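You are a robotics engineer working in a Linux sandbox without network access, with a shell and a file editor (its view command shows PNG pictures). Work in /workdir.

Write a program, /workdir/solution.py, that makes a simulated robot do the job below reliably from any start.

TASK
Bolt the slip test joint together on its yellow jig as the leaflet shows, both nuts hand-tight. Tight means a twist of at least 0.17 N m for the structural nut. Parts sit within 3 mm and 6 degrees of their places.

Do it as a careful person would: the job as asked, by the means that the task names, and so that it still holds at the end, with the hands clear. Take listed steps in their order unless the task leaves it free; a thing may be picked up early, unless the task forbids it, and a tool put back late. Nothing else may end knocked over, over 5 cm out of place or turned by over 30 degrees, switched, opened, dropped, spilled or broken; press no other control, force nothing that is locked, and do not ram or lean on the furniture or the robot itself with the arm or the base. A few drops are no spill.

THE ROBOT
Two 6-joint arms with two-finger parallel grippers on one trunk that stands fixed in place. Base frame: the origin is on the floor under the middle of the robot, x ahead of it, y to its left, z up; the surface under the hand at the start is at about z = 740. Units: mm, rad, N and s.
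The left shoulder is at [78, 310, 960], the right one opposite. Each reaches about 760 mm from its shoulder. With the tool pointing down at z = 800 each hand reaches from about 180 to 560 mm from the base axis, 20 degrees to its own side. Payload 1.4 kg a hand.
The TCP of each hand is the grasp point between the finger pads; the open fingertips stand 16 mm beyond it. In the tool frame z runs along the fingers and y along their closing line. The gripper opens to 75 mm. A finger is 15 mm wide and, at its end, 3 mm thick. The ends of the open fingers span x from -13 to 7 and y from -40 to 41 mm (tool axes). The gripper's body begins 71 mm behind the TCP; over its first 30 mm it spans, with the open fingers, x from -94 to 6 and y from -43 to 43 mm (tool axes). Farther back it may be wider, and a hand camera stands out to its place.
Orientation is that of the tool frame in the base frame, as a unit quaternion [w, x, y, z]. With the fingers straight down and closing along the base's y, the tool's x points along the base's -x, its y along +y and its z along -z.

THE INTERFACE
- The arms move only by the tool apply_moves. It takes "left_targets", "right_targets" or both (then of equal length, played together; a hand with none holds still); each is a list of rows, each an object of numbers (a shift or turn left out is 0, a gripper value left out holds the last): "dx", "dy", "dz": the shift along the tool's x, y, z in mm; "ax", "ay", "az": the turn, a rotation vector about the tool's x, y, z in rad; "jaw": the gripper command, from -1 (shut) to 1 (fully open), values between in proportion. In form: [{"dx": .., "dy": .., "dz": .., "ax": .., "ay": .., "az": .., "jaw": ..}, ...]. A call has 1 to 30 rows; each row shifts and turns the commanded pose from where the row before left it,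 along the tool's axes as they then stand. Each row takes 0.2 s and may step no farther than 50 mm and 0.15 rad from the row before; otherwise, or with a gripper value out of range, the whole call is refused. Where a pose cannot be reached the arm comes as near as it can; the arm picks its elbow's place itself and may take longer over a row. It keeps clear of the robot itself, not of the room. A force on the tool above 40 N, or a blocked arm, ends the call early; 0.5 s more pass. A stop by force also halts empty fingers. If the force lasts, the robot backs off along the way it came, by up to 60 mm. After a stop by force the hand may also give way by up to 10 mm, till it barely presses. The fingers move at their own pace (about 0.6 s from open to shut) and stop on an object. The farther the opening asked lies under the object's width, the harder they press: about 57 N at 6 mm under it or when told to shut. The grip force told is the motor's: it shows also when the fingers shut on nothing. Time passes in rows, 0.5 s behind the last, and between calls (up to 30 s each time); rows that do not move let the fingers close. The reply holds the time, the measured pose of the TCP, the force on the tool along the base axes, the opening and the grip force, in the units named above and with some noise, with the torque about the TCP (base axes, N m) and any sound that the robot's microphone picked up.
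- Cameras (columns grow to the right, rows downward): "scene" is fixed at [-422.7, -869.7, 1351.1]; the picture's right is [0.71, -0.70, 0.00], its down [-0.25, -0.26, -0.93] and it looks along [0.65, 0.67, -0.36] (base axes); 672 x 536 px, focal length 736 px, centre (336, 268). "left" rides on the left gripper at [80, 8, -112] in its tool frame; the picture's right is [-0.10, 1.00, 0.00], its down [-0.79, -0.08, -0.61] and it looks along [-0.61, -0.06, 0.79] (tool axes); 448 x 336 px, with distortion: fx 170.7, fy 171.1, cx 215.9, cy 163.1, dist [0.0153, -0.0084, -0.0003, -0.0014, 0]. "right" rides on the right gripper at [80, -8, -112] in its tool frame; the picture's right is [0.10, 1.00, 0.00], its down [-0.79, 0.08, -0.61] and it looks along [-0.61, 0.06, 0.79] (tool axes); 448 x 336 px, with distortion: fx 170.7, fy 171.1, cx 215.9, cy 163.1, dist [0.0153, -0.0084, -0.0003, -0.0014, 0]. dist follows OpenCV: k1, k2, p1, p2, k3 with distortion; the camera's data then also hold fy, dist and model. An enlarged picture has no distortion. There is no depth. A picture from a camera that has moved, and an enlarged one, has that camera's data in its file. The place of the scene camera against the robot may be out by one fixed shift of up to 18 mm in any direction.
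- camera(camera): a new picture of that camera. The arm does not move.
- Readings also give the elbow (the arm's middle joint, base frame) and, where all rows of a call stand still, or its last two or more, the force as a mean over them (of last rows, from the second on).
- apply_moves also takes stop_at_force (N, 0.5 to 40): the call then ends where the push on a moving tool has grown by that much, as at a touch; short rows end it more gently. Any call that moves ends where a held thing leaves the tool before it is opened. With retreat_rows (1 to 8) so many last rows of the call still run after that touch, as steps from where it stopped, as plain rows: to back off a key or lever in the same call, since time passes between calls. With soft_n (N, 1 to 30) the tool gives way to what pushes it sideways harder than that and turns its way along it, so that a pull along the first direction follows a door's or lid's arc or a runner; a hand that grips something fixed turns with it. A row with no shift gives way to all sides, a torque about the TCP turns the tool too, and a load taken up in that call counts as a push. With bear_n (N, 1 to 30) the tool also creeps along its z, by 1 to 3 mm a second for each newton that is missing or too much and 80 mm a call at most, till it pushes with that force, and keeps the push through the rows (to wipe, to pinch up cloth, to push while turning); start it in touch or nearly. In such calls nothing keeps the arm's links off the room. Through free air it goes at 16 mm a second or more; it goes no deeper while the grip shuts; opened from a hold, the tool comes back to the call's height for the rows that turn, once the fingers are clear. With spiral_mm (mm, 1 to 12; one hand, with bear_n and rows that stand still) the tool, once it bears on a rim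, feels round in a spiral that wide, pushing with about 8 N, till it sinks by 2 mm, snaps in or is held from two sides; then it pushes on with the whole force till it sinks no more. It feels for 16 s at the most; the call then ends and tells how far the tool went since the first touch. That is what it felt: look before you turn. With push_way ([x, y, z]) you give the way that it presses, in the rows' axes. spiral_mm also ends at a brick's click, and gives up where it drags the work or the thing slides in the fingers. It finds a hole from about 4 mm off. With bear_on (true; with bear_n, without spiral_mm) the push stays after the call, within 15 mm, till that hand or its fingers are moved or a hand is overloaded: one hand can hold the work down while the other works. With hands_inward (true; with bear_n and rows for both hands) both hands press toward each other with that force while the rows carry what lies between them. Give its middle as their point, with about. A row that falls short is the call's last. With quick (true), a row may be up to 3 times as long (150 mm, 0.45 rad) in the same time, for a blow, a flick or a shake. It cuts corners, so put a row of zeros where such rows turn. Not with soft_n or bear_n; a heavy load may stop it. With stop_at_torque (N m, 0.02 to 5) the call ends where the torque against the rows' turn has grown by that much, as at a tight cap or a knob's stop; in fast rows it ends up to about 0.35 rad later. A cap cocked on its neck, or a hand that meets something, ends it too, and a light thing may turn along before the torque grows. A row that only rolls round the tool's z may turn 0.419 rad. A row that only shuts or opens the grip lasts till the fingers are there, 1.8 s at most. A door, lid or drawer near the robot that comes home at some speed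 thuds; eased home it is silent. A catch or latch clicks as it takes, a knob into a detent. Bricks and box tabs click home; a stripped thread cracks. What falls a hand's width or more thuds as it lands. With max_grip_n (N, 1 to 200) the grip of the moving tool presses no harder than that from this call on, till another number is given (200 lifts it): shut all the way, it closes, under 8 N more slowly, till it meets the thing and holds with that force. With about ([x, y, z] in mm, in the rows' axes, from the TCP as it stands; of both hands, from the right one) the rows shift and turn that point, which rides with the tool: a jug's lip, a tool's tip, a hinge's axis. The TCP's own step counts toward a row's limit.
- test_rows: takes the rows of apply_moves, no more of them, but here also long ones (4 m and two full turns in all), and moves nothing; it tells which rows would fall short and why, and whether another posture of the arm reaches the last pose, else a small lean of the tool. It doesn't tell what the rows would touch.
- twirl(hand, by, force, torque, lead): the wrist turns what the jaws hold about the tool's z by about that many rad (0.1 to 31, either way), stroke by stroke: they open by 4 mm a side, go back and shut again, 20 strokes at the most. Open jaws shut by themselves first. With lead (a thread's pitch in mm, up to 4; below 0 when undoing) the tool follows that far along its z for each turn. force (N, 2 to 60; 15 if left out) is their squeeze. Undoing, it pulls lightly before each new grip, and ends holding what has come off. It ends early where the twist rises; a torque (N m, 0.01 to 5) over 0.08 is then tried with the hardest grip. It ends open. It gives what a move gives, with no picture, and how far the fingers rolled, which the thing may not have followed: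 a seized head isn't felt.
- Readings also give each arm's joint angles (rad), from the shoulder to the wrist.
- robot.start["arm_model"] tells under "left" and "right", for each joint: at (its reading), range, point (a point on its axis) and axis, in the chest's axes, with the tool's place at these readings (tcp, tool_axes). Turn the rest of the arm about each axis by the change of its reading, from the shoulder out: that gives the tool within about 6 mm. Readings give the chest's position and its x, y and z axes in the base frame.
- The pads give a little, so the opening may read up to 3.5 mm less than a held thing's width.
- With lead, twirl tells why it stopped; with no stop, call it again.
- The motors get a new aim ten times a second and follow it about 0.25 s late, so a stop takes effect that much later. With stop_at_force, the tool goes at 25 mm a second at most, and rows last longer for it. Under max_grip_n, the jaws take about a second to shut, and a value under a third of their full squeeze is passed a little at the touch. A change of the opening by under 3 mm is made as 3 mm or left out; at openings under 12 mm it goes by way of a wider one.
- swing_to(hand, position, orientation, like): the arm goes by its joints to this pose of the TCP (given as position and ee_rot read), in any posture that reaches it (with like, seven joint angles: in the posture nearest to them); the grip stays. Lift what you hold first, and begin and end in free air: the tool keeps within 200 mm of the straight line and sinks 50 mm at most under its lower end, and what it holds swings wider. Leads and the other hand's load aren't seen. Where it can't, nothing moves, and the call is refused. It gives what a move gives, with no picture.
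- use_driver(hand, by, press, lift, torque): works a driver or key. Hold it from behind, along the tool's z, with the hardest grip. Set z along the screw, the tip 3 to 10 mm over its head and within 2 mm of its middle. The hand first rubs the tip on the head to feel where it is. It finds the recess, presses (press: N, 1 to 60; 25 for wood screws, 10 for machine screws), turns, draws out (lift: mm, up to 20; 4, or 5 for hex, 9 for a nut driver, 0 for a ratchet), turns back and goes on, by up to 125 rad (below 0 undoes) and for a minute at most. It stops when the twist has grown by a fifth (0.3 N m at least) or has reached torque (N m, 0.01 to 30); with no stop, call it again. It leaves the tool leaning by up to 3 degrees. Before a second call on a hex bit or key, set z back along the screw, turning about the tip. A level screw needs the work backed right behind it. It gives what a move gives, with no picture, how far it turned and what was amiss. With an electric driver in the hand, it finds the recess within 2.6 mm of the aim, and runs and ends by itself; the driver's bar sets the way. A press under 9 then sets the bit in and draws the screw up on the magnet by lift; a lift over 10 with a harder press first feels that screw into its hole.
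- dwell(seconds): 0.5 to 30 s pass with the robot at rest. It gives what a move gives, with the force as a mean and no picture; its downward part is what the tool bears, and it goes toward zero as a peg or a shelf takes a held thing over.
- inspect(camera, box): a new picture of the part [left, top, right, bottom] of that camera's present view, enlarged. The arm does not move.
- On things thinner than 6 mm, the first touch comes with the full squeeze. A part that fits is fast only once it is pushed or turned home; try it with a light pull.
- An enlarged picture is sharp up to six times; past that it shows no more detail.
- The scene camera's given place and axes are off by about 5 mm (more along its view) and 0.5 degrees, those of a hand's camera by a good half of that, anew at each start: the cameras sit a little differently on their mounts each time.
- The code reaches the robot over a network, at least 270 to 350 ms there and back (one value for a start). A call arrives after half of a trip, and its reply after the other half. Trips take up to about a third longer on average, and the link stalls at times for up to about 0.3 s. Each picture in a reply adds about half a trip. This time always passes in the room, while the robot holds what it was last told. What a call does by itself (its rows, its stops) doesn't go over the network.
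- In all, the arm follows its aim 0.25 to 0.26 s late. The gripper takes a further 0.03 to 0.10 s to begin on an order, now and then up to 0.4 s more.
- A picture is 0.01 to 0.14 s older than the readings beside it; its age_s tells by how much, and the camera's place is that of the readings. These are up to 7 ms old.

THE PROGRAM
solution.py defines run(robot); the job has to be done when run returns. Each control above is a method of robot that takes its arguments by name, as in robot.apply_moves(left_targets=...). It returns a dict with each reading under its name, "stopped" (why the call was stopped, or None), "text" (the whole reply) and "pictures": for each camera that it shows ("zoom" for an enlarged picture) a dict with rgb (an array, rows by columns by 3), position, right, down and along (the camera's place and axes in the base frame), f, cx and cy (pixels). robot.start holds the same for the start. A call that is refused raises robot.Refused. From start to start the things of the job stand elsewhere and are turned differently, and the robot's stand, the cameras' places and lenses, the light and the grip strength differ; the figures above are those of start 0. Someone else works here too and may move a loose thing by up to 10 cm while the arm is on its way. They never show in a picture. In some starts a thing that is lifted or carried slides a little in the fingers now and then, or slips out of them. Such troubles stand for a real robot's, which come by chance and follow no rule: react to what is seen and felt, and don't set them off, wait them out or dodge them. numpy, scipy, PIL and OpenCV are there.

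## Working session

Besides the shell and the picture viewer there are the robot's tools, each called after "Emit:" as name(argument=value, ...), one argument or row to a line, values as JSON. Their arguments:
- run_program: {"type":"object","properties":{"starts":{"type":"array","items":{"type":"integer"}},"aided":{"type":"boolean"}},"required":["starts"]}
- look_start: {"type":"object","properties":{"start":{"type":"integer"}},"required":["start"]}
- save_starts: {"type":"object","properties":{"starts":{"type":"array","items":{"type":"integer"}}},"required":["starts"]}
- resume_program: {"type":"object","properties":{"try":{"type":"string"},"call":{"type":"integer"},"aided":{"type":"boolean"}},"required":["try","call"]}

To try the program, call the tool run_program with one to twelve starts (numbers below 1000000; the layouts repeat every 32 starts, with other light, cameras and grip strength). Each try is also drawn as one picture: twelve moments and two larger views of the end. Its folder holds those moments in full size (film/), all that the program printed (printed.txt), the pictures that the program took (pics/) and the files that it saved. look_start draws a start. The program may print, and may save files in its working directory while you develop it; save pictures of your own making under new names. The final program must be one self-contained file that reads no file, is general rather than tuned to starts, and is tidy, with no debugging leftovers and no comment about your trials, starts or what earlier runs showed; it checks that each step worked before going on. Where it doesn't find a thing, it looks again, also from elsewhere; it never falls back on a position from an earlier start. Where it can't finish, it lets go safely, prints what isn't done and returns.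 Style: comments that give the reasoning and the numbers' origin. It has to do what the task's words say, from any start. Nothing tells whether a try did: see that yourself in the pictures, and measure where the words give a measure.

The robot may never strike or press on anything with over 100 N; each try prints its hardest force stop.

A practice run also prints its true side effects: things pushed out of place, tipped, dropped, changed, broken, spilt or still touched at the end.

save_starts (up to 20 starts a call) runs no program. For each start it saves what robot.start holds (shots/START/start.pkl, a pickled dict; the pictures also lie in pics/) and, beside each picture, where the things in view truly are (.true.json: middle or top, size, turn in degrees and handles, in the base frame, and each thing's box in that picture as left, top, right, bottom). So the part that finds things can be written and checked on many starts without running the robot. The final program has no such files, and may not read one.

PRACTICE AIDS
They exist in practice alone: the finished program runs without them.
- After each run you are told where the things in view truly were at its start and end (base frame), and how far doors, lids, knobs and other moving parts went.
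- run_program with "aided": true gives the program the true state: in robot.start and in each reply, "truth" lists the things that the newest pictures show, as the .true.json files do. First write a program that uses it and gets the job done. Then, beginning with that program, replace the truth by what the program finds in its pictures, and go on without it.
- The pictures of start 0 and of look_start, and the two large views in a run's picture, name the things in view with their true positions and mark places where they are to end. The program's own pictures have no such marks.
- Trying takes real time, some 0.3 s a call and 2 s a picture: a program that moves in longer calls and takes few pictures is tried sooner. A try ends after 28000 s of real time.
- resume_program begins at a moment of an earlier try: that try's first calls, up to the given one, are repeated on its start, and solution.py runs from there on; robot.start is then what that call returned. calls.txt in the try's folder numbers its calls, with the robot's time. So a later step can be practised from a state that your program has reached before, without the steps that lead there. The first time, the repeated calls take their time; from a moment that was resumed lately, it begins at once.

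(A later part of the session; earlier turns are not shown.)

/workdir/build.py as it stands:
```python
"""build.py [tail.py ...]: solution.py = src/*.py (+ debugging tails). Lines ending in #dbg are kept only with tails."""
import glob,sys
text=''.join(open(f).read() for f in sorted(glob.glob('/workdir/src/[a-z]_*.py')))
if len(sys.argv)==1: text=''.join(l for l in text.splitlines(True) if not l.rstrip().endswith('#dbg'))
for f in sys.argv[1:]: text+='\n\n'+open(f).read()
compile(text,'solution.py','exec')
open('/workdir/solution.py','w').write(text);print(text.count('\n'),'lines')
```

```bash
cd /workdir; sed -n '/offer nut 30/,/CHECKPOINT 11/p' runs/011_start16/dbg.txt | grep -v "measure\|home \|held q\|travel\|regrip\|shut" | cut -c1-140 | awk 'NR<=14 || NR>=48'
```

```text
395  634.1 offer nut 30 cost 2.72 ht 68/35 margin 0.36
400  646.6   line up miss [1.9, 1.3, 0.2, 0.0, 0.1, 0.8] F [-12.5, -6.0, -0.9]
404  651.1   line up miss [2.3, -0.6, 1.7, 0.3, -0.3, -0.4] F [12.8, 7.9, -1.5]
406  653.2   line up miss [-0.6, 0.5, 0.1, -0.4, -0.0, -0.4] F [-9.3, -3.4, -2.2]
408  656.0   nut set, miss [-0.7, -0.4, -1.2, -0.5, 0.1, -0.6] F [5.7, 2.7, 1.7] TRUE [551, 30, 817] y-18 t1
409  662.2   stroke 60.0 miss [-1.7, 0.1, -0.6, -0.1, 0.4, -0.7] F [-8.0, -6.3, -2.3] M [0.06, -0.14, 0.08]
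410  662.2   nut started [-0.01, -0.65, 12.25] lean 1.36 TRUE [550, 30, 814] y-78 t0
413  667.6   nut True [-0.09, -0.07, 11.68] lean 0.3 yaw 11.97 TRUE [550, 30, 814] y-78 t0 TRUE [550, 0, 762] y-90 t0
416  674.7   stroke 60.0 miss [-2.1, -0.1, 1.8, -0.6, 0.1, -0.6] F [-6.1, -4.7, 0.5] M [0.0, -0.22, 0.13]
417  676.1   turned -59.64 False
419  679.7   nut True [-0.07, 0.16, 11.15] lean 0.31 yaw -48.07 TRUE [550, 30, 814] y-138 t0 TRUE [550, 0, 762] y-90 t0
422  687.2   stroke 60.0 miss [0.7, -0.2, 3.3, -0.1, -0.7, -0.2] F [-8.1, -8.2, 0.0] M [0.2, -0.17, 0.09]
423  688.5   turned -59.87 False
425  691.7   nut True [0.14, 0.1, 10.78] lean 0.35 yaw -108.29 TRUE [550, 30, 813] y162 t0 TRUE [550, 0, 762] y-90 t0
485  816.9   stroke 60.0 miss [-0.8, -0.1, -0.2, -0.2, 0.5, -0.9] F [2.7, 2.5, 0.5] M [0.0, 0.06, 0.11]
486  818.1   turned -59.67 False
488  821.4   nut True [0.01, -0.0, 6.73] lean 0.16 yaw -101.55 TRUE [550, 30, 809] y168 t0 TRUE [550, 0, 762] y-90 t0
490  827.8   stroke 60.0 miss [-0.8, -0.7, 0.5, 0.1, 0.4, -1.2] F [-4.4, -4.5, 0.6] M [0.07, -0.13, 0.11]
491  829.1   turned -59.32 False
493  832.3   nut True [0.14, -0.06, 6.36] lean 0.49 yaw -162.54 TRUE [550, 30, 809] y109 t0 TRUE [550, 0, 762] y-90 t0
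495  838.4   stroke 60.0 miss [-0.5, -1.2, 0.5, -0.4, 0.5, -0.9] F [5.7, 2.4, -0.1] M [0.06, -0.07, 0.15]
496  839.7   turned -59.66 False
498  843.1   nut True [0.01, 0.05, 6.0] lean 0.44 yaw 139.51 TRUE [550, 30, 809] y50 t0 TRUE [550, 0, 762] y-90 t0
501  850.3   stroke 60.0 miss [-1.7, -1.6, -0.5, -0.2, 0.5, -2.2] F [4.7, 1.9, 0.7] M [-0.19, 0.12, 0.09]
502  851.6   turned -59.2 False
504  854.8   nut True [0.03, -0.08, 5.84] lean 0.3 yaw 79.76 TRUE [550, 30, 808] y-9 t0 TRUE [550, 0, 762] y-90 t0
506  860.8   stroke 60.0 miss [-0.8, -1.1, 0.8, -0.4, 0.2, -2.1] F [2.4, -0.7, 0.8] M [0.05, -0.13, 0.12]
507  862.0   turned -59.45 False
509  865.2   nut True [0.03, -0.08, 5.51] lean 0.53 yaw 20.32 TRUE [550, 30, 808] y-68 t0 TRUE [550, 0, 762] y-90 t0
511  871.3   stroke 60.0 miss [-0.5, -0.5, -0.0, -0.4, 0.3, -2.3] F [-2.6, -3.4, 0.6] M [-0.02, -0.03, 0.1]
512  872.5   turned -59.09 False
519  891.2   at 15 miss [1.0, -1.3, -0.7, -0.0, 0.0, -0.0] F [-1.3, 1.6, 1.9]
521  894.0   at 0 miss [-0.1, -0.9, 1.0, -0.2, -0.1, 0.1] F [-4.9, 3.8, 1.7]
522  894.0   nut True [0.52, -0.04, 5.13] lean 0.4 yaw -37.08 TRUE [550, 30, 808] y-127 t0 TRUE [550, 0, 762] y-90 t0
524  903.2   stroke 120.0 miss [-0.7, 0.7, 0.6, 0.2, 0.3, -0.3] F [-10.9, 0.3, 0.7] M [0.02, 0.02, 0.07]
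525  904.4   turned -119.67 False
527  909.2   nut True [0.12, -0.14, 4.55] lean 0.53 yaw -156.68 TRUE [550, 30, 807] y113 t0 TRUE [550, 0, 762] y-90 t0
531  920.1   stroke 120.0 miss [0.1, 1.6, 0.8, -0.0, 0.1, -0.6] F [-11.9, 2.1, -0.4] M [-0.08, -0.06, 0.1]
532  921.4   turned -119.66 False
534  926.2   nut True [0.07, 0.07, 3.81] lean 0.94 yaw 84.99 TRUE [550, 30, 806] y-6 t0 TRUE [550, 0, 762] y-90 t0
536  935.1   stroke 120.0 miss [-0.7, 1.5, 0.4, 0.2, 0.2, -0.8] F [-9.4, 1.1, 0.5] M [-0.09, -0.06, 0.1]
537  936.3   turned -119.63 False
539  941.2   nut True [0.15, 0.05, 3.18] lean 0.46 yaw -35.3 TRUE [550, 30, 806] y-125 t0 TRUE [550, 0, 762] y-90 t0
541  949.3   stroke 120.0 miss [-0.7, 1.7, 0.2, 0.2, 0.1, -0.7] F [-12.7, 1.7, -0.5] M [-0.12, -0.02, 0.07]
542  950.6   turned -119.58 False
544  955.5   nut True [0.07, -0.04, 2.67] lean 0.39 yaw -154.77 TRUE [550, 30, 805] y116 t0 TRUE [550, 0, 762] y-90 t0
546  963.9   stroke 120.0 miss [0.4, 1.3, 0.3, 0.0, 0.1, -0.9] F [-10.9, 1.9, 0.4] M [-0.09, 0.01, 0.04]
547  965.1   turned -119.47 False
549  970.0   nut True [0.01, 0.03, 1.88] lean 0.58 yaw 86.34 TRUE [550, 30, 804] y-4 t0 TRUE [550, 0, 762] y-90 t0
554  981.4   stroke 120.0 miss [-0.3, 1.4, 1.6, -0.3, 0.2, -0.2] F [-11.2, 2.3, 0.3] M [-0.05, -0.04, 0.11]
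555  982.6   turned -120.26 False
557  987.5   nut True [0.1, -0.04, 1.19] lean 0.63 yaw -33.36 TRUE [550, 30, 804] y-123 t0 TRUE [550, 0, 762] y-90 t0
561 1006.7   stroke 120.0 miss [0.3, 1.0, 1.1, 0.1, 0.1, -0.5] F [-10.6, 2.2, 0.0] M [-0.06, -0.03, 0.08]
562 1008.0   turned -119.61 False
564 1012.7   nut True [-0.09, 0.07, 0.65] lean 1.13 yaw -152.76 TRUE [550, 30, 803] y117 t0 TRUE [550, 0, 762] y-90 t0
569 1033.4   stroke 120.0 miss [0.2, 0.9, 1.0, -0.1, 0.0, -1.2] F [-0.6, 0.0, 2.0] M [0.22, 0.01, 0.09]
570 1034.8   turned -118.99 False
572 1039.7   nut True [-0.11, -0.09, 0.2] lean 1.08 yaw 89.13 TRUE [550, 30, 803] y-1 t0 TRUE [550, 0, 762] y-90 t0
575 1050.8   turned -31.23 True
577 1052.4   nut True [0.09, 0.07, -0.11] lean 1.29 yaw 59.38 TRUE [550, 30, 803] y-32 t0 TRUE [550, 0, 762] y-90 t0
580 1057.9   turned -1.72 True
582 1060.2   nut True [0.06, 0.06, -0.09] lean 1.19 yaw 58.2 TRUE [550, 30, 803] y-33 t0 TRUE [550, 0, 762] y-90 t0
582 1060.2 CHECKPOINT 11
```

```bash
cd /workdir; sed -n '/take washer/,$p' runs/011_start7/dbg.txt | grep -v "home \|travel" | cut -c1-150 | tail -32
```

```text
 96  204.3 offer washer 30 cost 0.27 ht 39/30 margin 0.59
 98  209.5    measure jig q 0.7 n 557 [0.5, 1.8, 0.6, 0.3, 0.1, 0.1] chi 1.61
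 98  209.5    measure tray q 0.0 n 0 [0.0, 0.0, 0.0, 0.0, 0.0, 0.0] chi 0.0
 98  209.5    measure rack q 0.82 n 182 [-0.4, 0.1, 1.2, 0.3, 0.2, -0.1] chi 1.54
 99  209.5    held q 0.89 n 198 [-0.3, -0.0, 0.4, 0.0, -0.1, -0.0]
 99  209.5    measure jig q 0.68 n 514 [0.1, -0.1, -0.0, 0.1, 0.0, 0.1] chi 0.93
 99  209.5    measure bolt q 0.59 n 280 [-0.2, -0.9, 0.6, -0.6, 0.6, -1.1] chi 2.92
101  212.8    held q 0.92 n 243 [0.3, 0.0, -0.3, -0.0, -0.0, 0.0]
101  212.8    measure jig q 0.75 n 474 [0.3, 0.7, -0.5, 0.2, -0.0, 0.1] chi 1.92
101  212.8    measure bolt q 0.59 n 306 [0.2, -0.1, 0.1, -0.5, 0.2, -0.9] chi 2.14
101  212.8   line up miss [1.8, 2.2, -1.9, 0.3, -0.1, 0.4] F [-0.6, -0.6, 2.9]
105  217.3    held q 0.92 n 237 [-0.1, 0.0, 0.1, 0.0, -0.0, -0.0]
105  217.3    measure jig q 0.74 n 479 [0.3, 0.5, -0.5, 0.2, -0.1, 0.1] chi 1.59
105  217.3    measure bolt q 0.64 n 311 [0.2, -0.0, 0.0, -0.3, 0.1, -0.2] chi 1.34
105  217.3   line up miss [-1.3, -0.4, 0.0, 0.2, 0.1, -0.2] F [-7.6, -5.8, -0.3]
109  221.8    held q 0.9 n 247 [0.0, -0.0, -0.1, 0.0, 0.0, -0.0]
109  221.8    measure jig q 0.72 n 472 [0.6, 0.6, 1.0, 0.2, -0.2, 0.0] chi 2.97
109  221.8    measure bolt q 0.6 n 288 [0.5, 0.0, -0.3, -0.2, -0.3, 0.2] chi 2.18
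109  221.8   line up miss [1.7, 1.2, 2.7, 0.2, -0.2, 0.1] F [9.1, 6.0, -0.9]
113  226.6    held q 0.93 n 239 [0.0, 0.0, -0.0, -0.0, 0.0, 0.0]
113  226.6    measure jig q 0.74 n 477 [-0.2, 0.3, 0.2, 0.2, -0.1, 0.1] chi 1.49
113  226.6    measure bolt q 0.64 n 308 [0.1, 0.1, 0.3, -0.2, 0.1, 0.0] chi 1.31
113  226.6   line up miss [0.2, -0.6, 0.4, -0.2, -0.0, -0.2] F [-2.9, -2.0, -2.2]
115  229.8    held q 0.91 n 226 [-0.2, -0.1, -0.1, -1.3, 6.5, 0.9]
115  229.8    measure jig q 0.75 n 480 [-0.5, -0.4, -1.5, 0.0, 0.1, 0.0] chi 3.32
115  229.8    measure bolt q 0.62 n 313 [0.1, 0.0, -0.3, -0.1, 0.3, -0.0] chi 1.72
115  229.8   lowered to 37.3 miss [-4.7, -3.2, -9.0, 2.3, -5.0, 0.1] F [-1.1, -0.2, 5.3] TRUE [556, 34, 814] y-72 t5
117  232.6    held q 0.89 n 208 [-0.0, -0.0, 0.0, 0.0, 0.0, -0.0]
117  232.6    measure jig q 0.73 n 487 [0.2, 0.4, 0.3, 0.2, -0.1, 0.0] chi 1.34
117  232.6    measure bolt q 0.65 n 331 [-0.0, 0.0, 0.5, -0.1, 0.1, 0.1] chi 1.39
117  232.6   line up miss [-6.0, -3.9, -2.1, 2.3, -4.8, 0.1] F [5.7, 3.6, 0.0]
117  232.6 end; real 415 s, cpu 95 s
```

```bash
cd /workdir && wc -l src/*.py rec.py build.py dev.py && ls runs
```

```text
  244 src/a_geom.py
  129 src/b_parts.py
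  241 src/c_vision.py
   83 src/d_kin.py
   76 src/e_belief.py
  237 src/f_arm.py
  216 src/g_scene.py
  221 src/h_plan.py
  267 src/i_work.py
  242 src/j_job.py
   53 rec.py
    7 build.py
   30 dev.py
 2046 total
003_start1
004_start1
005_start0
005_start23
006_start1
006_start13
006_start4
007_start13
007_start4
007_start7
008_start4
009_start0
009_start1
009_start10
009_start15
009_start16
009_start2
009_start23
009_start24
009_start26
009_start28
009_start3
009_start7
010_start0
010_start16
010_start4
010_start7
011_start16
011_start23
011_start3
011_start7
```

```bash
cd /workdir && cat src/f_arm.py src/j_job.py
```

```text
# ---------------------------------------------------------------------------
# An arm with its hand and camera. Callers give and get true poses; what the
# motors read, and what they are told so as to read that, stays in here.
# ---------------------------------------------------------------------------

FULLY_OPEN = 75.0
ROW_KEYS = ("dx", "dy", "dz", "ax", "ay", "az")
# The readings are off by some degrees but only some millimetres. That is taken as an offset of each
# joint (rad) that leaves the TCP right at a usual posture, a bending under weight (rad per N m), small
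# shifts and turns of the arm and of the camera, and a loss of reach (mm) as the elbow straightens.
OFFSETS = np.array([0.2, 0.2, 0.2, 1.8, 1.6, 2.4]) * DEG
BENDING = np.array([0.0, 0.03, 0.03, 0.8, 1.0, 0.6]) * DEG
MOUNTS = np.r_[1.5, 1.5, 1.5, np.full(6, 0.55 * DEG)]
SHORTFALL, SHORTFALL_BENDS = np.array([8.0, 4.0]), np.array([0.3, 0.8])
BACKLASH = np.array([0.1, 0.01, 0.01, 0.01, 0.05, 0.02]) * DEG  # by which each link trails its motor
# What that leaves is a smooth function of the posture, taken as a sum of random waves,
# and a little play that holds only near the present posture.
WAVES = np.random.default_rng(1).normal(size=(50, 6)) / 0.8
RIPPLE = np.array([1.3, 1.3, 1.3, 0.12 * DEG, 0.12 * DEG, 0.12 * DEG])
PLAY = spread(0.75, 0.75, 0.6, 0.14, 0.14, 0.14)
LONGEST_TRIM = np.array([10, 10, 10, 0.06, 0.06, 0.06])


class Halted(Exception):
    """A move ended early: by force or twist, or as the load slipped out."""


class OutOfReach(Halted):
    """The arm came only as near as it could."""


def straight(start, goal):
    """Poses along a straight line with an even turn."""
    turn = rotvec(goal[:3, :3] @ start[:3, :3].T)
    share = np.linspace(0, 1, 12)[:, None]
    return poses(start[:3, 3] + share * (goal[:3, 3] - start[:3, 3]), rotation(share * turn) @ start[:3, :3])


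def size_of(miss):
    """A twist in mm: its turn as at 30 mm from the TCP, and its height, which matters less, by a third."""
    return np.linalg.norm(miss * [1, 1, 1 / 3, 30, 30, 30])


class Arm:
    def __init__(self, robot, side, belief):
        self.robot, self.side, self.belief = robot, side, belief
        self.chain = Chain(robot.start, side)
        self.posture, self.slack = np.zeros(6), np.zeros(6)
        self.note(robot.start)
        self.aim = self.read
        self.lead = np.zeros(6)  # how far the aim must lead the reading, against sag and friction
        self.wide = View(robot.start["pictures"][side])
        self.stated_mount = self.mount = inverse(self.read) @ self.wide.camera
        self.mount_doubt = spread(3, 3, 4, 0.01, 0.01, 0.01)
        usual = self.chain.joints(pose([400, np.sign(self.chain.base[1]) * 200, 800], DOWN))[0]
        self.usual_shift = self.chain.jacobian(usual) * np.repeat([1, 0], 3)[:, None]
        self.errors = belief.add(np.diag(np.r_[OFFSETS, BENDING, MOUNTS, SHORTFALL, np.tile(RIPPLE, 2 * len(WAVES))] ** 2))
        self.play, self.play_posture = belief.add(PLAY), self.posture
        # The kind of part in the fingers, its pose in the tool frame, and its width between them.
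        self.held = self.in_hand = self.width = None

    def note(self, reply):
        w, x, y, z = reply[self.side + "_ee_rot"]
        self.read = pose(reply[self.side + "_position"], Rotation.from_quat([x, y, z, w]).as_matrix())
        self.opening = float(reply[self.side + "_gripper_width"])
        self.torque = np.array(reply[self.side + "_torque"], float)
        self.force = np.array(reply[self.side + "_contact_force"], float)
        q = self.chain.joints(self.read)[0]
        self.posture, self.slack = q, self.slack_at(q)

    # -- from readings to true poses ------------------------------------------------------------

    def slack_at(self, q):
        return np.clip(self.slack + q - self.posture, -BACKLASH, BACKLASH)

    def nearness(self, q):
        apart = np.linalg.norm(q - self.play_posture)
        return np.exp(-(apart / 0.4) ** 2) * np.interp(apart, (0.003, 0.02), (1, 0.85))

    def sensitivity(self, read):
        """How the true tool pose, as a twist about the TCP, depends on the filter's state."""
        q = self.chain.joints(read)[0]
        J, points = self.chain.jacobian(q), self.chain.forward(q)[1]
        torques = self.chain.weight_torques(q, self.held.mass if self.held else 0.0)
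        outward = np.r_[unit(points[3] - points[1]), 0, 0, 0]
        waves = np.r_[np.cos(WAVES @ q), np.sin(WAVES @ q)] / np.sqrt(len(WAVES))
        H = np.zeros((6, len(self.belief.mean)))
        H[:, self.errors] = np.c_[J - self.usual_shift, J * torques, np.eye(6), np.eye(6, 3, -3) @ read[:3, :3],
                                  np.outer(outward, np.exp((STRAIGHT_ELBOW - q[2]) / SHORTFALL_BENDS)),
                                  np.kron(waves, np.eye(6))]
        H[:, self.play] = self.nearness(q) * np.eye(6)
        return H

    def corrected(self, read):
        q = self.chain.joints(read)[0]
        error = self.sensitivity(read) @ self.belief.mean - self.chain.jacobian(q) @ self.slack_at(q)
        return twist(error, read[:3, 3]) @ read

    def as_read(self, T):
        read = T
        for _ in range(3):
            read = read @ inverse(self.corrected(read)) @ T
        return read

    @property
    def pose(self):
        return self.corrected(self.read)

    def margin(self, T):
        """The joints' margin (rad) at true poses."""
        offsets = self.belief.mean[self.errors][:6]
        return self.chain.joints(poses(T[..., :3, 3] + self.usual_shift[:3] @ offsets, T[..., :3, :3]), offsets)[1]

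    @property
    def wanted(self):
        """The true pose that the arm is told to hold."""
        return self.corrected(twist(-self.lead, self.aim[:3, 3]) @ self.aim)

    # -- moving ---------------------------------------------------------------------------------

    def send(self, aims, opening=None, **options):
        """Plays one row for each aim."""
        for first in range(0, len(aims), 30):
            chain = [self.aim] + list(aims[first:first + 30])
            steps = [inverse(a) @ b for a, b in zip(chain, chain[1:])]
            rows = [dict(zip(ROW_KEYS, map(float, [*step[:3, 3], *rotvec(step)]))) for step in steps]
            if opening is not None:
                rows[0]["jaw"] = float(np.clip(2 * opening / FULLY_OPEN - 1, -1, 1))
            reply = self.robot.apply_moves(**{self.side + "_targets": rows}, **options)
            self.note(reply)
            self.aim = chain[-1]
            reason = reply["stopped"] or next((key for key in reply if "out of reach" in key), None)
            if reason:
                dbg("  HALTED", reason, self.force, self.torque)  #dbg
                self.aim = self.read
                raise Halted(reason) if reply["stopped"] else OutOfReach(reason)

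    def aim_for(self, T):
        read = self.as_read(T)
        return twist(self.lead, read[:3, 3]) @ read

    def follow(self, path, pace=1.0, opening=None, **options):
        """Goes along true poses. At full pace a row is 30 mm or 0.1 rad, less at both ends."""
        aims = np.array([self.aim] + [self.aim_for(T) for T in path[1:]])
        turns = Rotation.from_matrix(aims[:, :3, :3])
        effort = np.hypot(np.linalg.norm(np.diff(aims[:, :3, 3], axis=0), axis=1) / 30,
                          (turns[1:] * turns[:-1].inv()).magnitude() / 0.1) / pace
        effort = np.r_[0, np.cumsum(effort + 1e-6)]
        count = int(np.ceil(effort[-1])) + (2 if effort[-1] > 2 else 0)
        strides = np.minimum(np.minimum(np.arange(count) + 1, count - np.arange(count)), 3)
        marks = np.minimum(np.cumsum(strides) / strides.sum(), 1) * effort[-1]
        places = np.column_stack([np.interp(marks, effort, aims[:, k, 3]) for k in range(3)])
        self.send(poses(places, Slerp(effort, turns)(marks).as_matrix()), opening, **options)

    def glide(self, goal, pace=1.0, **options):
        self.follow(straight(self.wanted, goal), pace, **options)

    def miss(self, goal):
        now = self.pose
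        return untwist(goal @ inverse(now), now[:3, 3])

    def trim(self, goal, gain=0.75):
        """Friction and sag leave the hand some millimetres off; from now on the aim makes up for that."""
        miss = self.miss(goal)
        self.lead += np.clip(gain * miss, -LONGEST_TRIM, LONGEST_TRIM)

    def home_in(self, goal, tolerance=0.7, tries=4):
        """The joints stick and slip, so only the first correction is a bold one."""
        for gain in (0.7, 0.4, 0.4, 0.4)[:tries]:
            if size_of(self.miss(goal)) < tolerance:
                return
            dbg("     home", deg6(self.miss(goal)), "lead", deg6(self.lead))  #dbg
            self.trim(goal, gain)
            self.send([self.aim_for(goal)])

    def set_opening(self, opening, **options):
        self.send([self.aim], opening, **options)

    # -- seeing ---------------------------------------------------------------------------------

    def bodies(self, tool):
        return [(fingers_cover(self.opening), tool)] + ([(self.held.shape, tool @ self.in_hand)] if self.held else [])

    def photo(self, box=None):
        if box is None:
            picture = self.robot.camera(camera=self.side)["pictures"][self.side]
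        else:
            picture = self.robot.inspect(camera=self.side, box=[float(v) for v in box])["pictures"]["zoom"]
        view = View(picture)
        view.read = view.camera @ inverse(self.stated_mount)
        q = self.chain.joints(view.read)[0]
        keep = self.nearness(q)
        self.belief.fade(self.play, keep, (1 - keep ** 2) * PLAY)
        self.play_posture = q
        return self.place(view)

    def place(self, view):
        """Puts a view's camera where it is now believed to have been."""
        view.tool = self.corrected(view.read)
        view.camera = view.tool @ self.mount
        return view

    def close_up(self, points, border=6):
        """An enlarged picture round some points, at most six times, in the proportions of the whole."""
        self.wide.camera = self.pose @ self.mount
        size = self.wide.size
        pixels = np.clip(self.wide.pixels(points)[0], 0, size)
        share = np.clip(((np.ptp(pixels, axis=0) + 2 * border) / size).max(), 1 / 6, 0.99)
        half = size * share / 2
        middle = np.clip((pixels.min(0) + pixels.max(0)) / 2, half + 0.5, size - half - 0.5)
        return self.photo([*(middle - half), *(middle + half)])

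    def find_fingers(self):
        """The camera sits some millimetres off its stated place; the open fingers show by how much."""
        tips = np.vstack([finger_rings(self.opening, side)[:2, 0] for side in (1, -1)])
        view = self.close_up(apply(self.pose, tips), 12)
        view.camera = self.mount
        result = fit([view], [(fingers_shape(self.opening), np.eye(4))], [], np.zeros(3), self.mount_doubt)
        if result.quality > 0.4:
            self.mount, self.mount_doubt = inverse(result.motion) @ self.mount, result.covariance
        return result.quality > 0.4

    def find_held(self, view, cover):
        """Fits the held part. The pads fix it along their closing line, but it may slide and swing between them."""
        tool = self.place(view).tool
        turn = block_diag(tool[:3, :3], tool[:3, :3])
        spin = np.r_[0, 0, 0, (tool @ self.in_hand)[:3, 2]] * (6 * DEG if self.held.alike == 6 else 0)
        cover = cover + [(fingers_cover(self.opening), tool)]
        for doubt in (spread(2, 0.7, 2, 1.5, 4, 1.5), spread(6, 1, 6, 4, 14, 4)):
            result = fit([view], [(self.held.shape, tool @ self.in_hand)], cover, apply(tool, [0, 0, 10]),
                         turn @ doubt @ turn.T + np.outer(spin, spin))
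            dbg("   held q", result.quality, "n", result.count, deg6(untwist(inverse(tool) @ result.motion @ tool, np.array([0, 0, 10.]))))  #dbg
            if result.quality > GOOD_FIT:
                self.in_hand = inverse(tool) @ result.motion @ tool @ self.in_hand
                return True
        return False

# ---------------------------------------------------------------------------
# The job, as the leaflet has it.
# ---------------------------------------------------------------------------

POCKET_TOP, BOLT_TOP, PITCH = 23.2, 70.3, 2.0
HAND_TIGHT = 0.3


class Seat:
    """A part's place on the jig: y along it, the height of the part's underside, and its turn."""

    def __init__(self, kind, y, z, yaw=0.0):
        self.kind, self.y, self.z = kind, y, z
        self.pose = pose([0, y, z], yaw)
        self.rise = (POCKET_TOP if kind is BOLT else BOLT_TOP) - z  # over the seat, the part is free


SEATS = [Seat(BOLT, 30, 15), Seat(BOLT, -30, 15), Seat(WASHER, 30, 25), Seat(WASHER, -30, 25), Seat(COVER, 0, 29),
         Seat(PULL, 62, 35, np.pi), Seat(PULL, -62, 35), Seat(COVER, 0, 45),
         Seat(WASHER, 30, 51), Seat(WASHER, -30, 51), Seat(NUT, 30, 55), Seat(NUT, -30, 55)]


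class Job(Worker):
    def __init__(self, robot):
        super().__init__(robot)
        self.fitted = {}

    def bolts(self, seat):
        """The bolts that a part goes over."""
        return [thing for other, thing in self.fitted.items()
                if other.kind is BOLT and seat.kind is not BOLT and other.y * seat.y >= 0]

    def target(self, seat):
        T = self.jig.pose @ seat.pose
        if seat.kind in (WASHER, NUT):
            T[:2, 3] = apply(self.bolts(seat)[0].pose, [0, 0, 50])[:2]
        return T

    def fetch(self, seat):
        """Gets a part into a hand that can bring it to its seat."""
        kind = seat.kind
        for _ in range(5):
            if self.out and self.out.held:
                return self.out
            self.search(kind, self.last_seen)
            self.last_seen = None
            parts = self.scene.loose(kind)
            if not parts:
                raise Setback(f"no {kind.name} is to be seen")
            move = plan(self.arms, self.ground(), parts, self.target(seat), self.jig)
            if kind in (COVER, PULL) and (move is None or move.cost > 6):
                nearest = min(parts, key=lambda part: part.middle[0])
                if nearest.middle[0] > 600 and self.slide_nearer(nearest):
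                    continue
            if move is None:
                raise Setback(f"no {kind.name} is within reach")
            self.take(move)
            if move.stop is not None:
                self.set_down(move.arm, move.stop)
        raise Setback(f"no hold on a {kind.name} would do")

    def offer(self, arm, seat):
        """Lines the held part up just over its pocket or bolts. Returns its tool pose by height over the seat."""
        cost, turn = leaving(arm, self.ground(), seat.kind, self.target(seat), inverse(arm.in_hand)[None], arm.width)

        def goal(height):
            return shifted(self.target(seat) @ turn[0] @ inverse(arm.in_hand), height * UP)

        dbg("offer", seat.kind.name, seat.y, "cost", float(cost[0]), "ht", ht(goal(0)), "margin", arm.margin(goal(seat.rise)))  #dbg
        things = [self.jig] + self.bolts(seat)
        for bolt in things[1:]:
            bolt.loosen(spread(0.3, 0.3, 0.1, 0.3, 0.3, 1))
        self.travel(arm, goal(seat.rise + 30))
        self.take_bearings(arm)
        self.watch(arm, things)
        arm.glide(goal(seat.rise + 6), 0.5)
        self.line_up(arm, lambda: goal(seat.rise + 6), things, 1.2)
        return goal, things

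    def lower(self, arm, seat):
        goal, things = self.offer(arm, seat)
        for _ in range(4):
            drop = max(-1, -room(self.ground(), goal(0)[None], arm.width + 12)[0] + 0.5)
            for height in sorted({max(seat.rise - 8, drop), drop}, reverse=True):
                arm.glide(goal(height), 0.2)
                self.watch(arm, things)
                miss = arm.miss(goal(height))
                dbg("  lowered to", float(height), "miss", deg6(miss), "F", arm.force, tru(seat.kind, arm))  #dbg
                if miss[2] < -5 or np.linalg.norm(miss[3:5]) > 7 * DEG:
                    break
            else:
                return arm.pose @ arm.in_hand
            arm.glide(shifted(arm.pose, (seat.rise + 6 - height + miss[2]) * UP), 0.3)
            self.line_up(arm, lambda: goal(seat.rise + 6), things, 0.8)
        raise Setback(f"the {seat.kind.name} doesn't go down")

    def confirm(self, arm, seat, T):
        """Looks whether a part that was let go near a pose lies on its seat."""
        target = self.target(seat)
        if seat.kind.alike > 1:
            period = 2 * np.pi / seat.kind.alike
            target = target @ pose(turn=period * np.round(yaw_of(inverse(target) @ T) / period))
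        part = self.scene.add(seat.kind, target, spread(1, 1, 2, 2, 2, 3), self.jig)
        view = arm.close_up(np.vstack([part.corners] + [bolt.corners for bolt in self.bolts(seat)]), 14)
        for thing in [self.jig] + self.bolts(seat):
            self.scene.measure(arm, view, thing, 60)
        seen = self.scene.measure(arm, view, part)
        off = untwist(part.pose @ inverse(target), target[:3, 3])
        dbg("confirm", seat.kind.name, seat.y, seen, deg6(off), tru(seat.kind, arm))  #dbg
        part.put(twist(off * [1, 1, 0, 0, 0, 1], target[:3, 3]) @ target, spread(0.4, 0.4, 0.2, 0.2, 0.2, 1.5), self.jig)
        self.fitted[seat] = part

    # -- the nuts -------------------------------------------------------------------------------

    def stroke(self, arm, seat, angle, pace):
        """Turns the hand clockwise about a bolt and down its thread. Tells whether the twist stopped it."""
        axis = self.target(seat)[:3, 3]
        path = [twist(-turn * np.r_[PITCH / (2 * np.pi) * UP, UP], axis) @ arm.wanted for turn in np.linspace(0, angle, 13)]
        try:
            arm.follow(path, pace, stop_at_torque=HAND_TIGHT)
        except Halted as halt:
            if "torque" not in str(halt):
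                raise
            return True
        dbg("  stroke", angle / DEG, "miss", deg6(arm.miss(path[-1])), "F", arm.force, "M", arm.torque)  #dbg
        return False

    def put_nut(self, nut, seat, height, yaw):
        nut.put(pose(self.target(seat)[:3, 3] + height * UP, yaw), spread(0.5, 0.5, 0.7, 1, 1, 4), self.jig)

    def look_at_nut(self, arm, seat, nut):
        """How high a nut stands over its seat, or None if it isn't to be seen on its bolt."""
        cover = self.fitted[SEATS[7]]
        view = arm.close_up(np.r_[nut.corners, cover.corners], 6)
        for thing in (cover, self.bolts(seat)[0]):
            self.scene.measure(arm, view, thing, 60)
        seen = self.scene.measure(arm, view, nut)
        dbg("  nut", seen, nut.pose[:3, 3] - self.target(seat)[:3, 3], "lean", lean_of(nut.pose) / DEG, "yaw", yaw_of(nut.pose) / DEG, tru(NUT, arm), tru(JIG, arm))  #dbg
        return nut.pose[2, 3] - self.target(seat)[2, 3] if seen else None

    def start_nut(self, arm, seat):
        """Sets the held nut on the bolt's tip, and gives it a first stroke under a light push."""
        goal, things = self.offer(arm, seat)
        arm.glide(goal(seat.rise - 4), 0.15)
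        self.watch(arm, things)
        dbg("  nut set, miss", deg6(arm.miss(goal(seat.rise - 4))), "F", arm.force, tru(NUT, arm))  #dbg
        angle = stroking(arm, self.ground(), goal(0)[None], self.target(seat)[:3, 3])[1][0]
        self.stroke(arm, seat, angle, 0.6)
        self.watch(arm, things)
        T = arm.pose @ arm.in_hand
        dbg("  nut started", T[:3, 3] - self.target(seat)[:3, 3], "lean", lean_of(T) / DEG, tru(NUT, arm))  #dbg
        arm.set_opening(NUT_GRIP.opening)
        arm.held = None
        nut = self.scene.add(NUT, T, spread(1, 1, 1, 1, 1, 1))
        self.put_nut(nut, seat, T[2, 3] - self.target(seat)[2, 3], yaw_of(T))
        self.fitted[seat] = nut

    def run_down(self, seat):
        nut, arm = self.fitted[seat], self.out
        axis = self.target(seat)[:3, 3]
        stops = 0
        for _ in range(40):
            ground = Ground([thing for thing in self.scene.things if thing is not nut])
            options = [(each, *stroking(each, ground, nut.pose @ NUT_GRIP.tools, axis)) for each in self.arms]
            best, costs, angles = min(options, key=lambda option: option[1].min() + (option[0] is not arm))
            grasp, angle = NUT_GRIP.tools[costs.argmin()], angles[costs.argmin()]
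            dbg(" regrip", best.side, ht(nut.pose @ grasp), "cost", float(costs.min()), angle / DEG)  #dbg

            def tool():
                return pose(nut.pose[:3, 3], yaw_of(nut.pose)) @ grasp

            if best is arm:
                ends = [shifted(T, 3 * UP) for T in (arm.wanted, tool())]
                arm.follow(np.concatenate([[arm.wanted], straight(*ends), [tool()]]), 1.4)
            else:
                self.rise(arm)
                arm = best
                self.close_in(arm, nut, tool, NUT_GRIP.opening)
            height = self.look_at_nut(arm, seat, nut)
            if height is None:
                raise Setback("the nut isn't on its bolt")
            arm.home_in(tool(), 1.2, 3)
            arm.set_opening(0)
            dbg("  shut", arm.opening, deg6(arm.miss(tool())), "F", arm.force, "M", arm.torque)  #dbg
            before = arm.pose
            tight = self.stroke(arm, seat, angle, 0.9 if height > 1.6 else 0.3)
            turned = yaw_of(arm.pose @ inverse(before))
            arm.set_opening(NUT_GRIP.opening)
            self.put_nut(nut, seat, height + turned * PITCH / (2 * np.pi), yaw_of(nut.pose) + turned)
            dbg("  turned", turned / DEG, tight)  #dbg
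            stops = stops + 1 if tight else 0
            if stops >= 2:
                self.rise(arm)
                self.look_at_nut(arm, seat, nut)
                return

    # -- the whole job --------------------------------------------------------------------------

    def fit_part(self, seat):
        arm = self.fetch(seat)
        if seat.kind is NUT:
            self.start_nut(arm, seat)
            self.run_down(seat)
        else:
            T = self.lower(arm, seat)
            self.let_go(arm)
            self.confirm(arm, seat, T)

    def recover(self):
        arm = self.out
        if arm.held:
            arm.set_opening(0)
            if arm.opening < arm.width - 6:
                self.last_seen, arm.held = arm.pose[:3, 3], None
        self.rise(arm)

    def work(self):
        self.survey()
        for seat in SEATS:
            if seat in self.fitted: continue  #dbg
            checkpoint(self)  #dbg
            for _ in range(5):
                try:
                    self.fit_part(seat)
                    break
                except (Setback, Halted) as setback:
                    dbg("SETBACK", setback)  #dbg
                    if seat in self.fitted: raise  #dbg
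                    self.recover()
            else:
                raise Setback("too many")
        self.park()


def run(robot):
    job = Job(robot)
    restore(job)  #dbg
    try:
        job.work()
    except (Setback, Halted) as reason:
        print("Not done:", reason)
```

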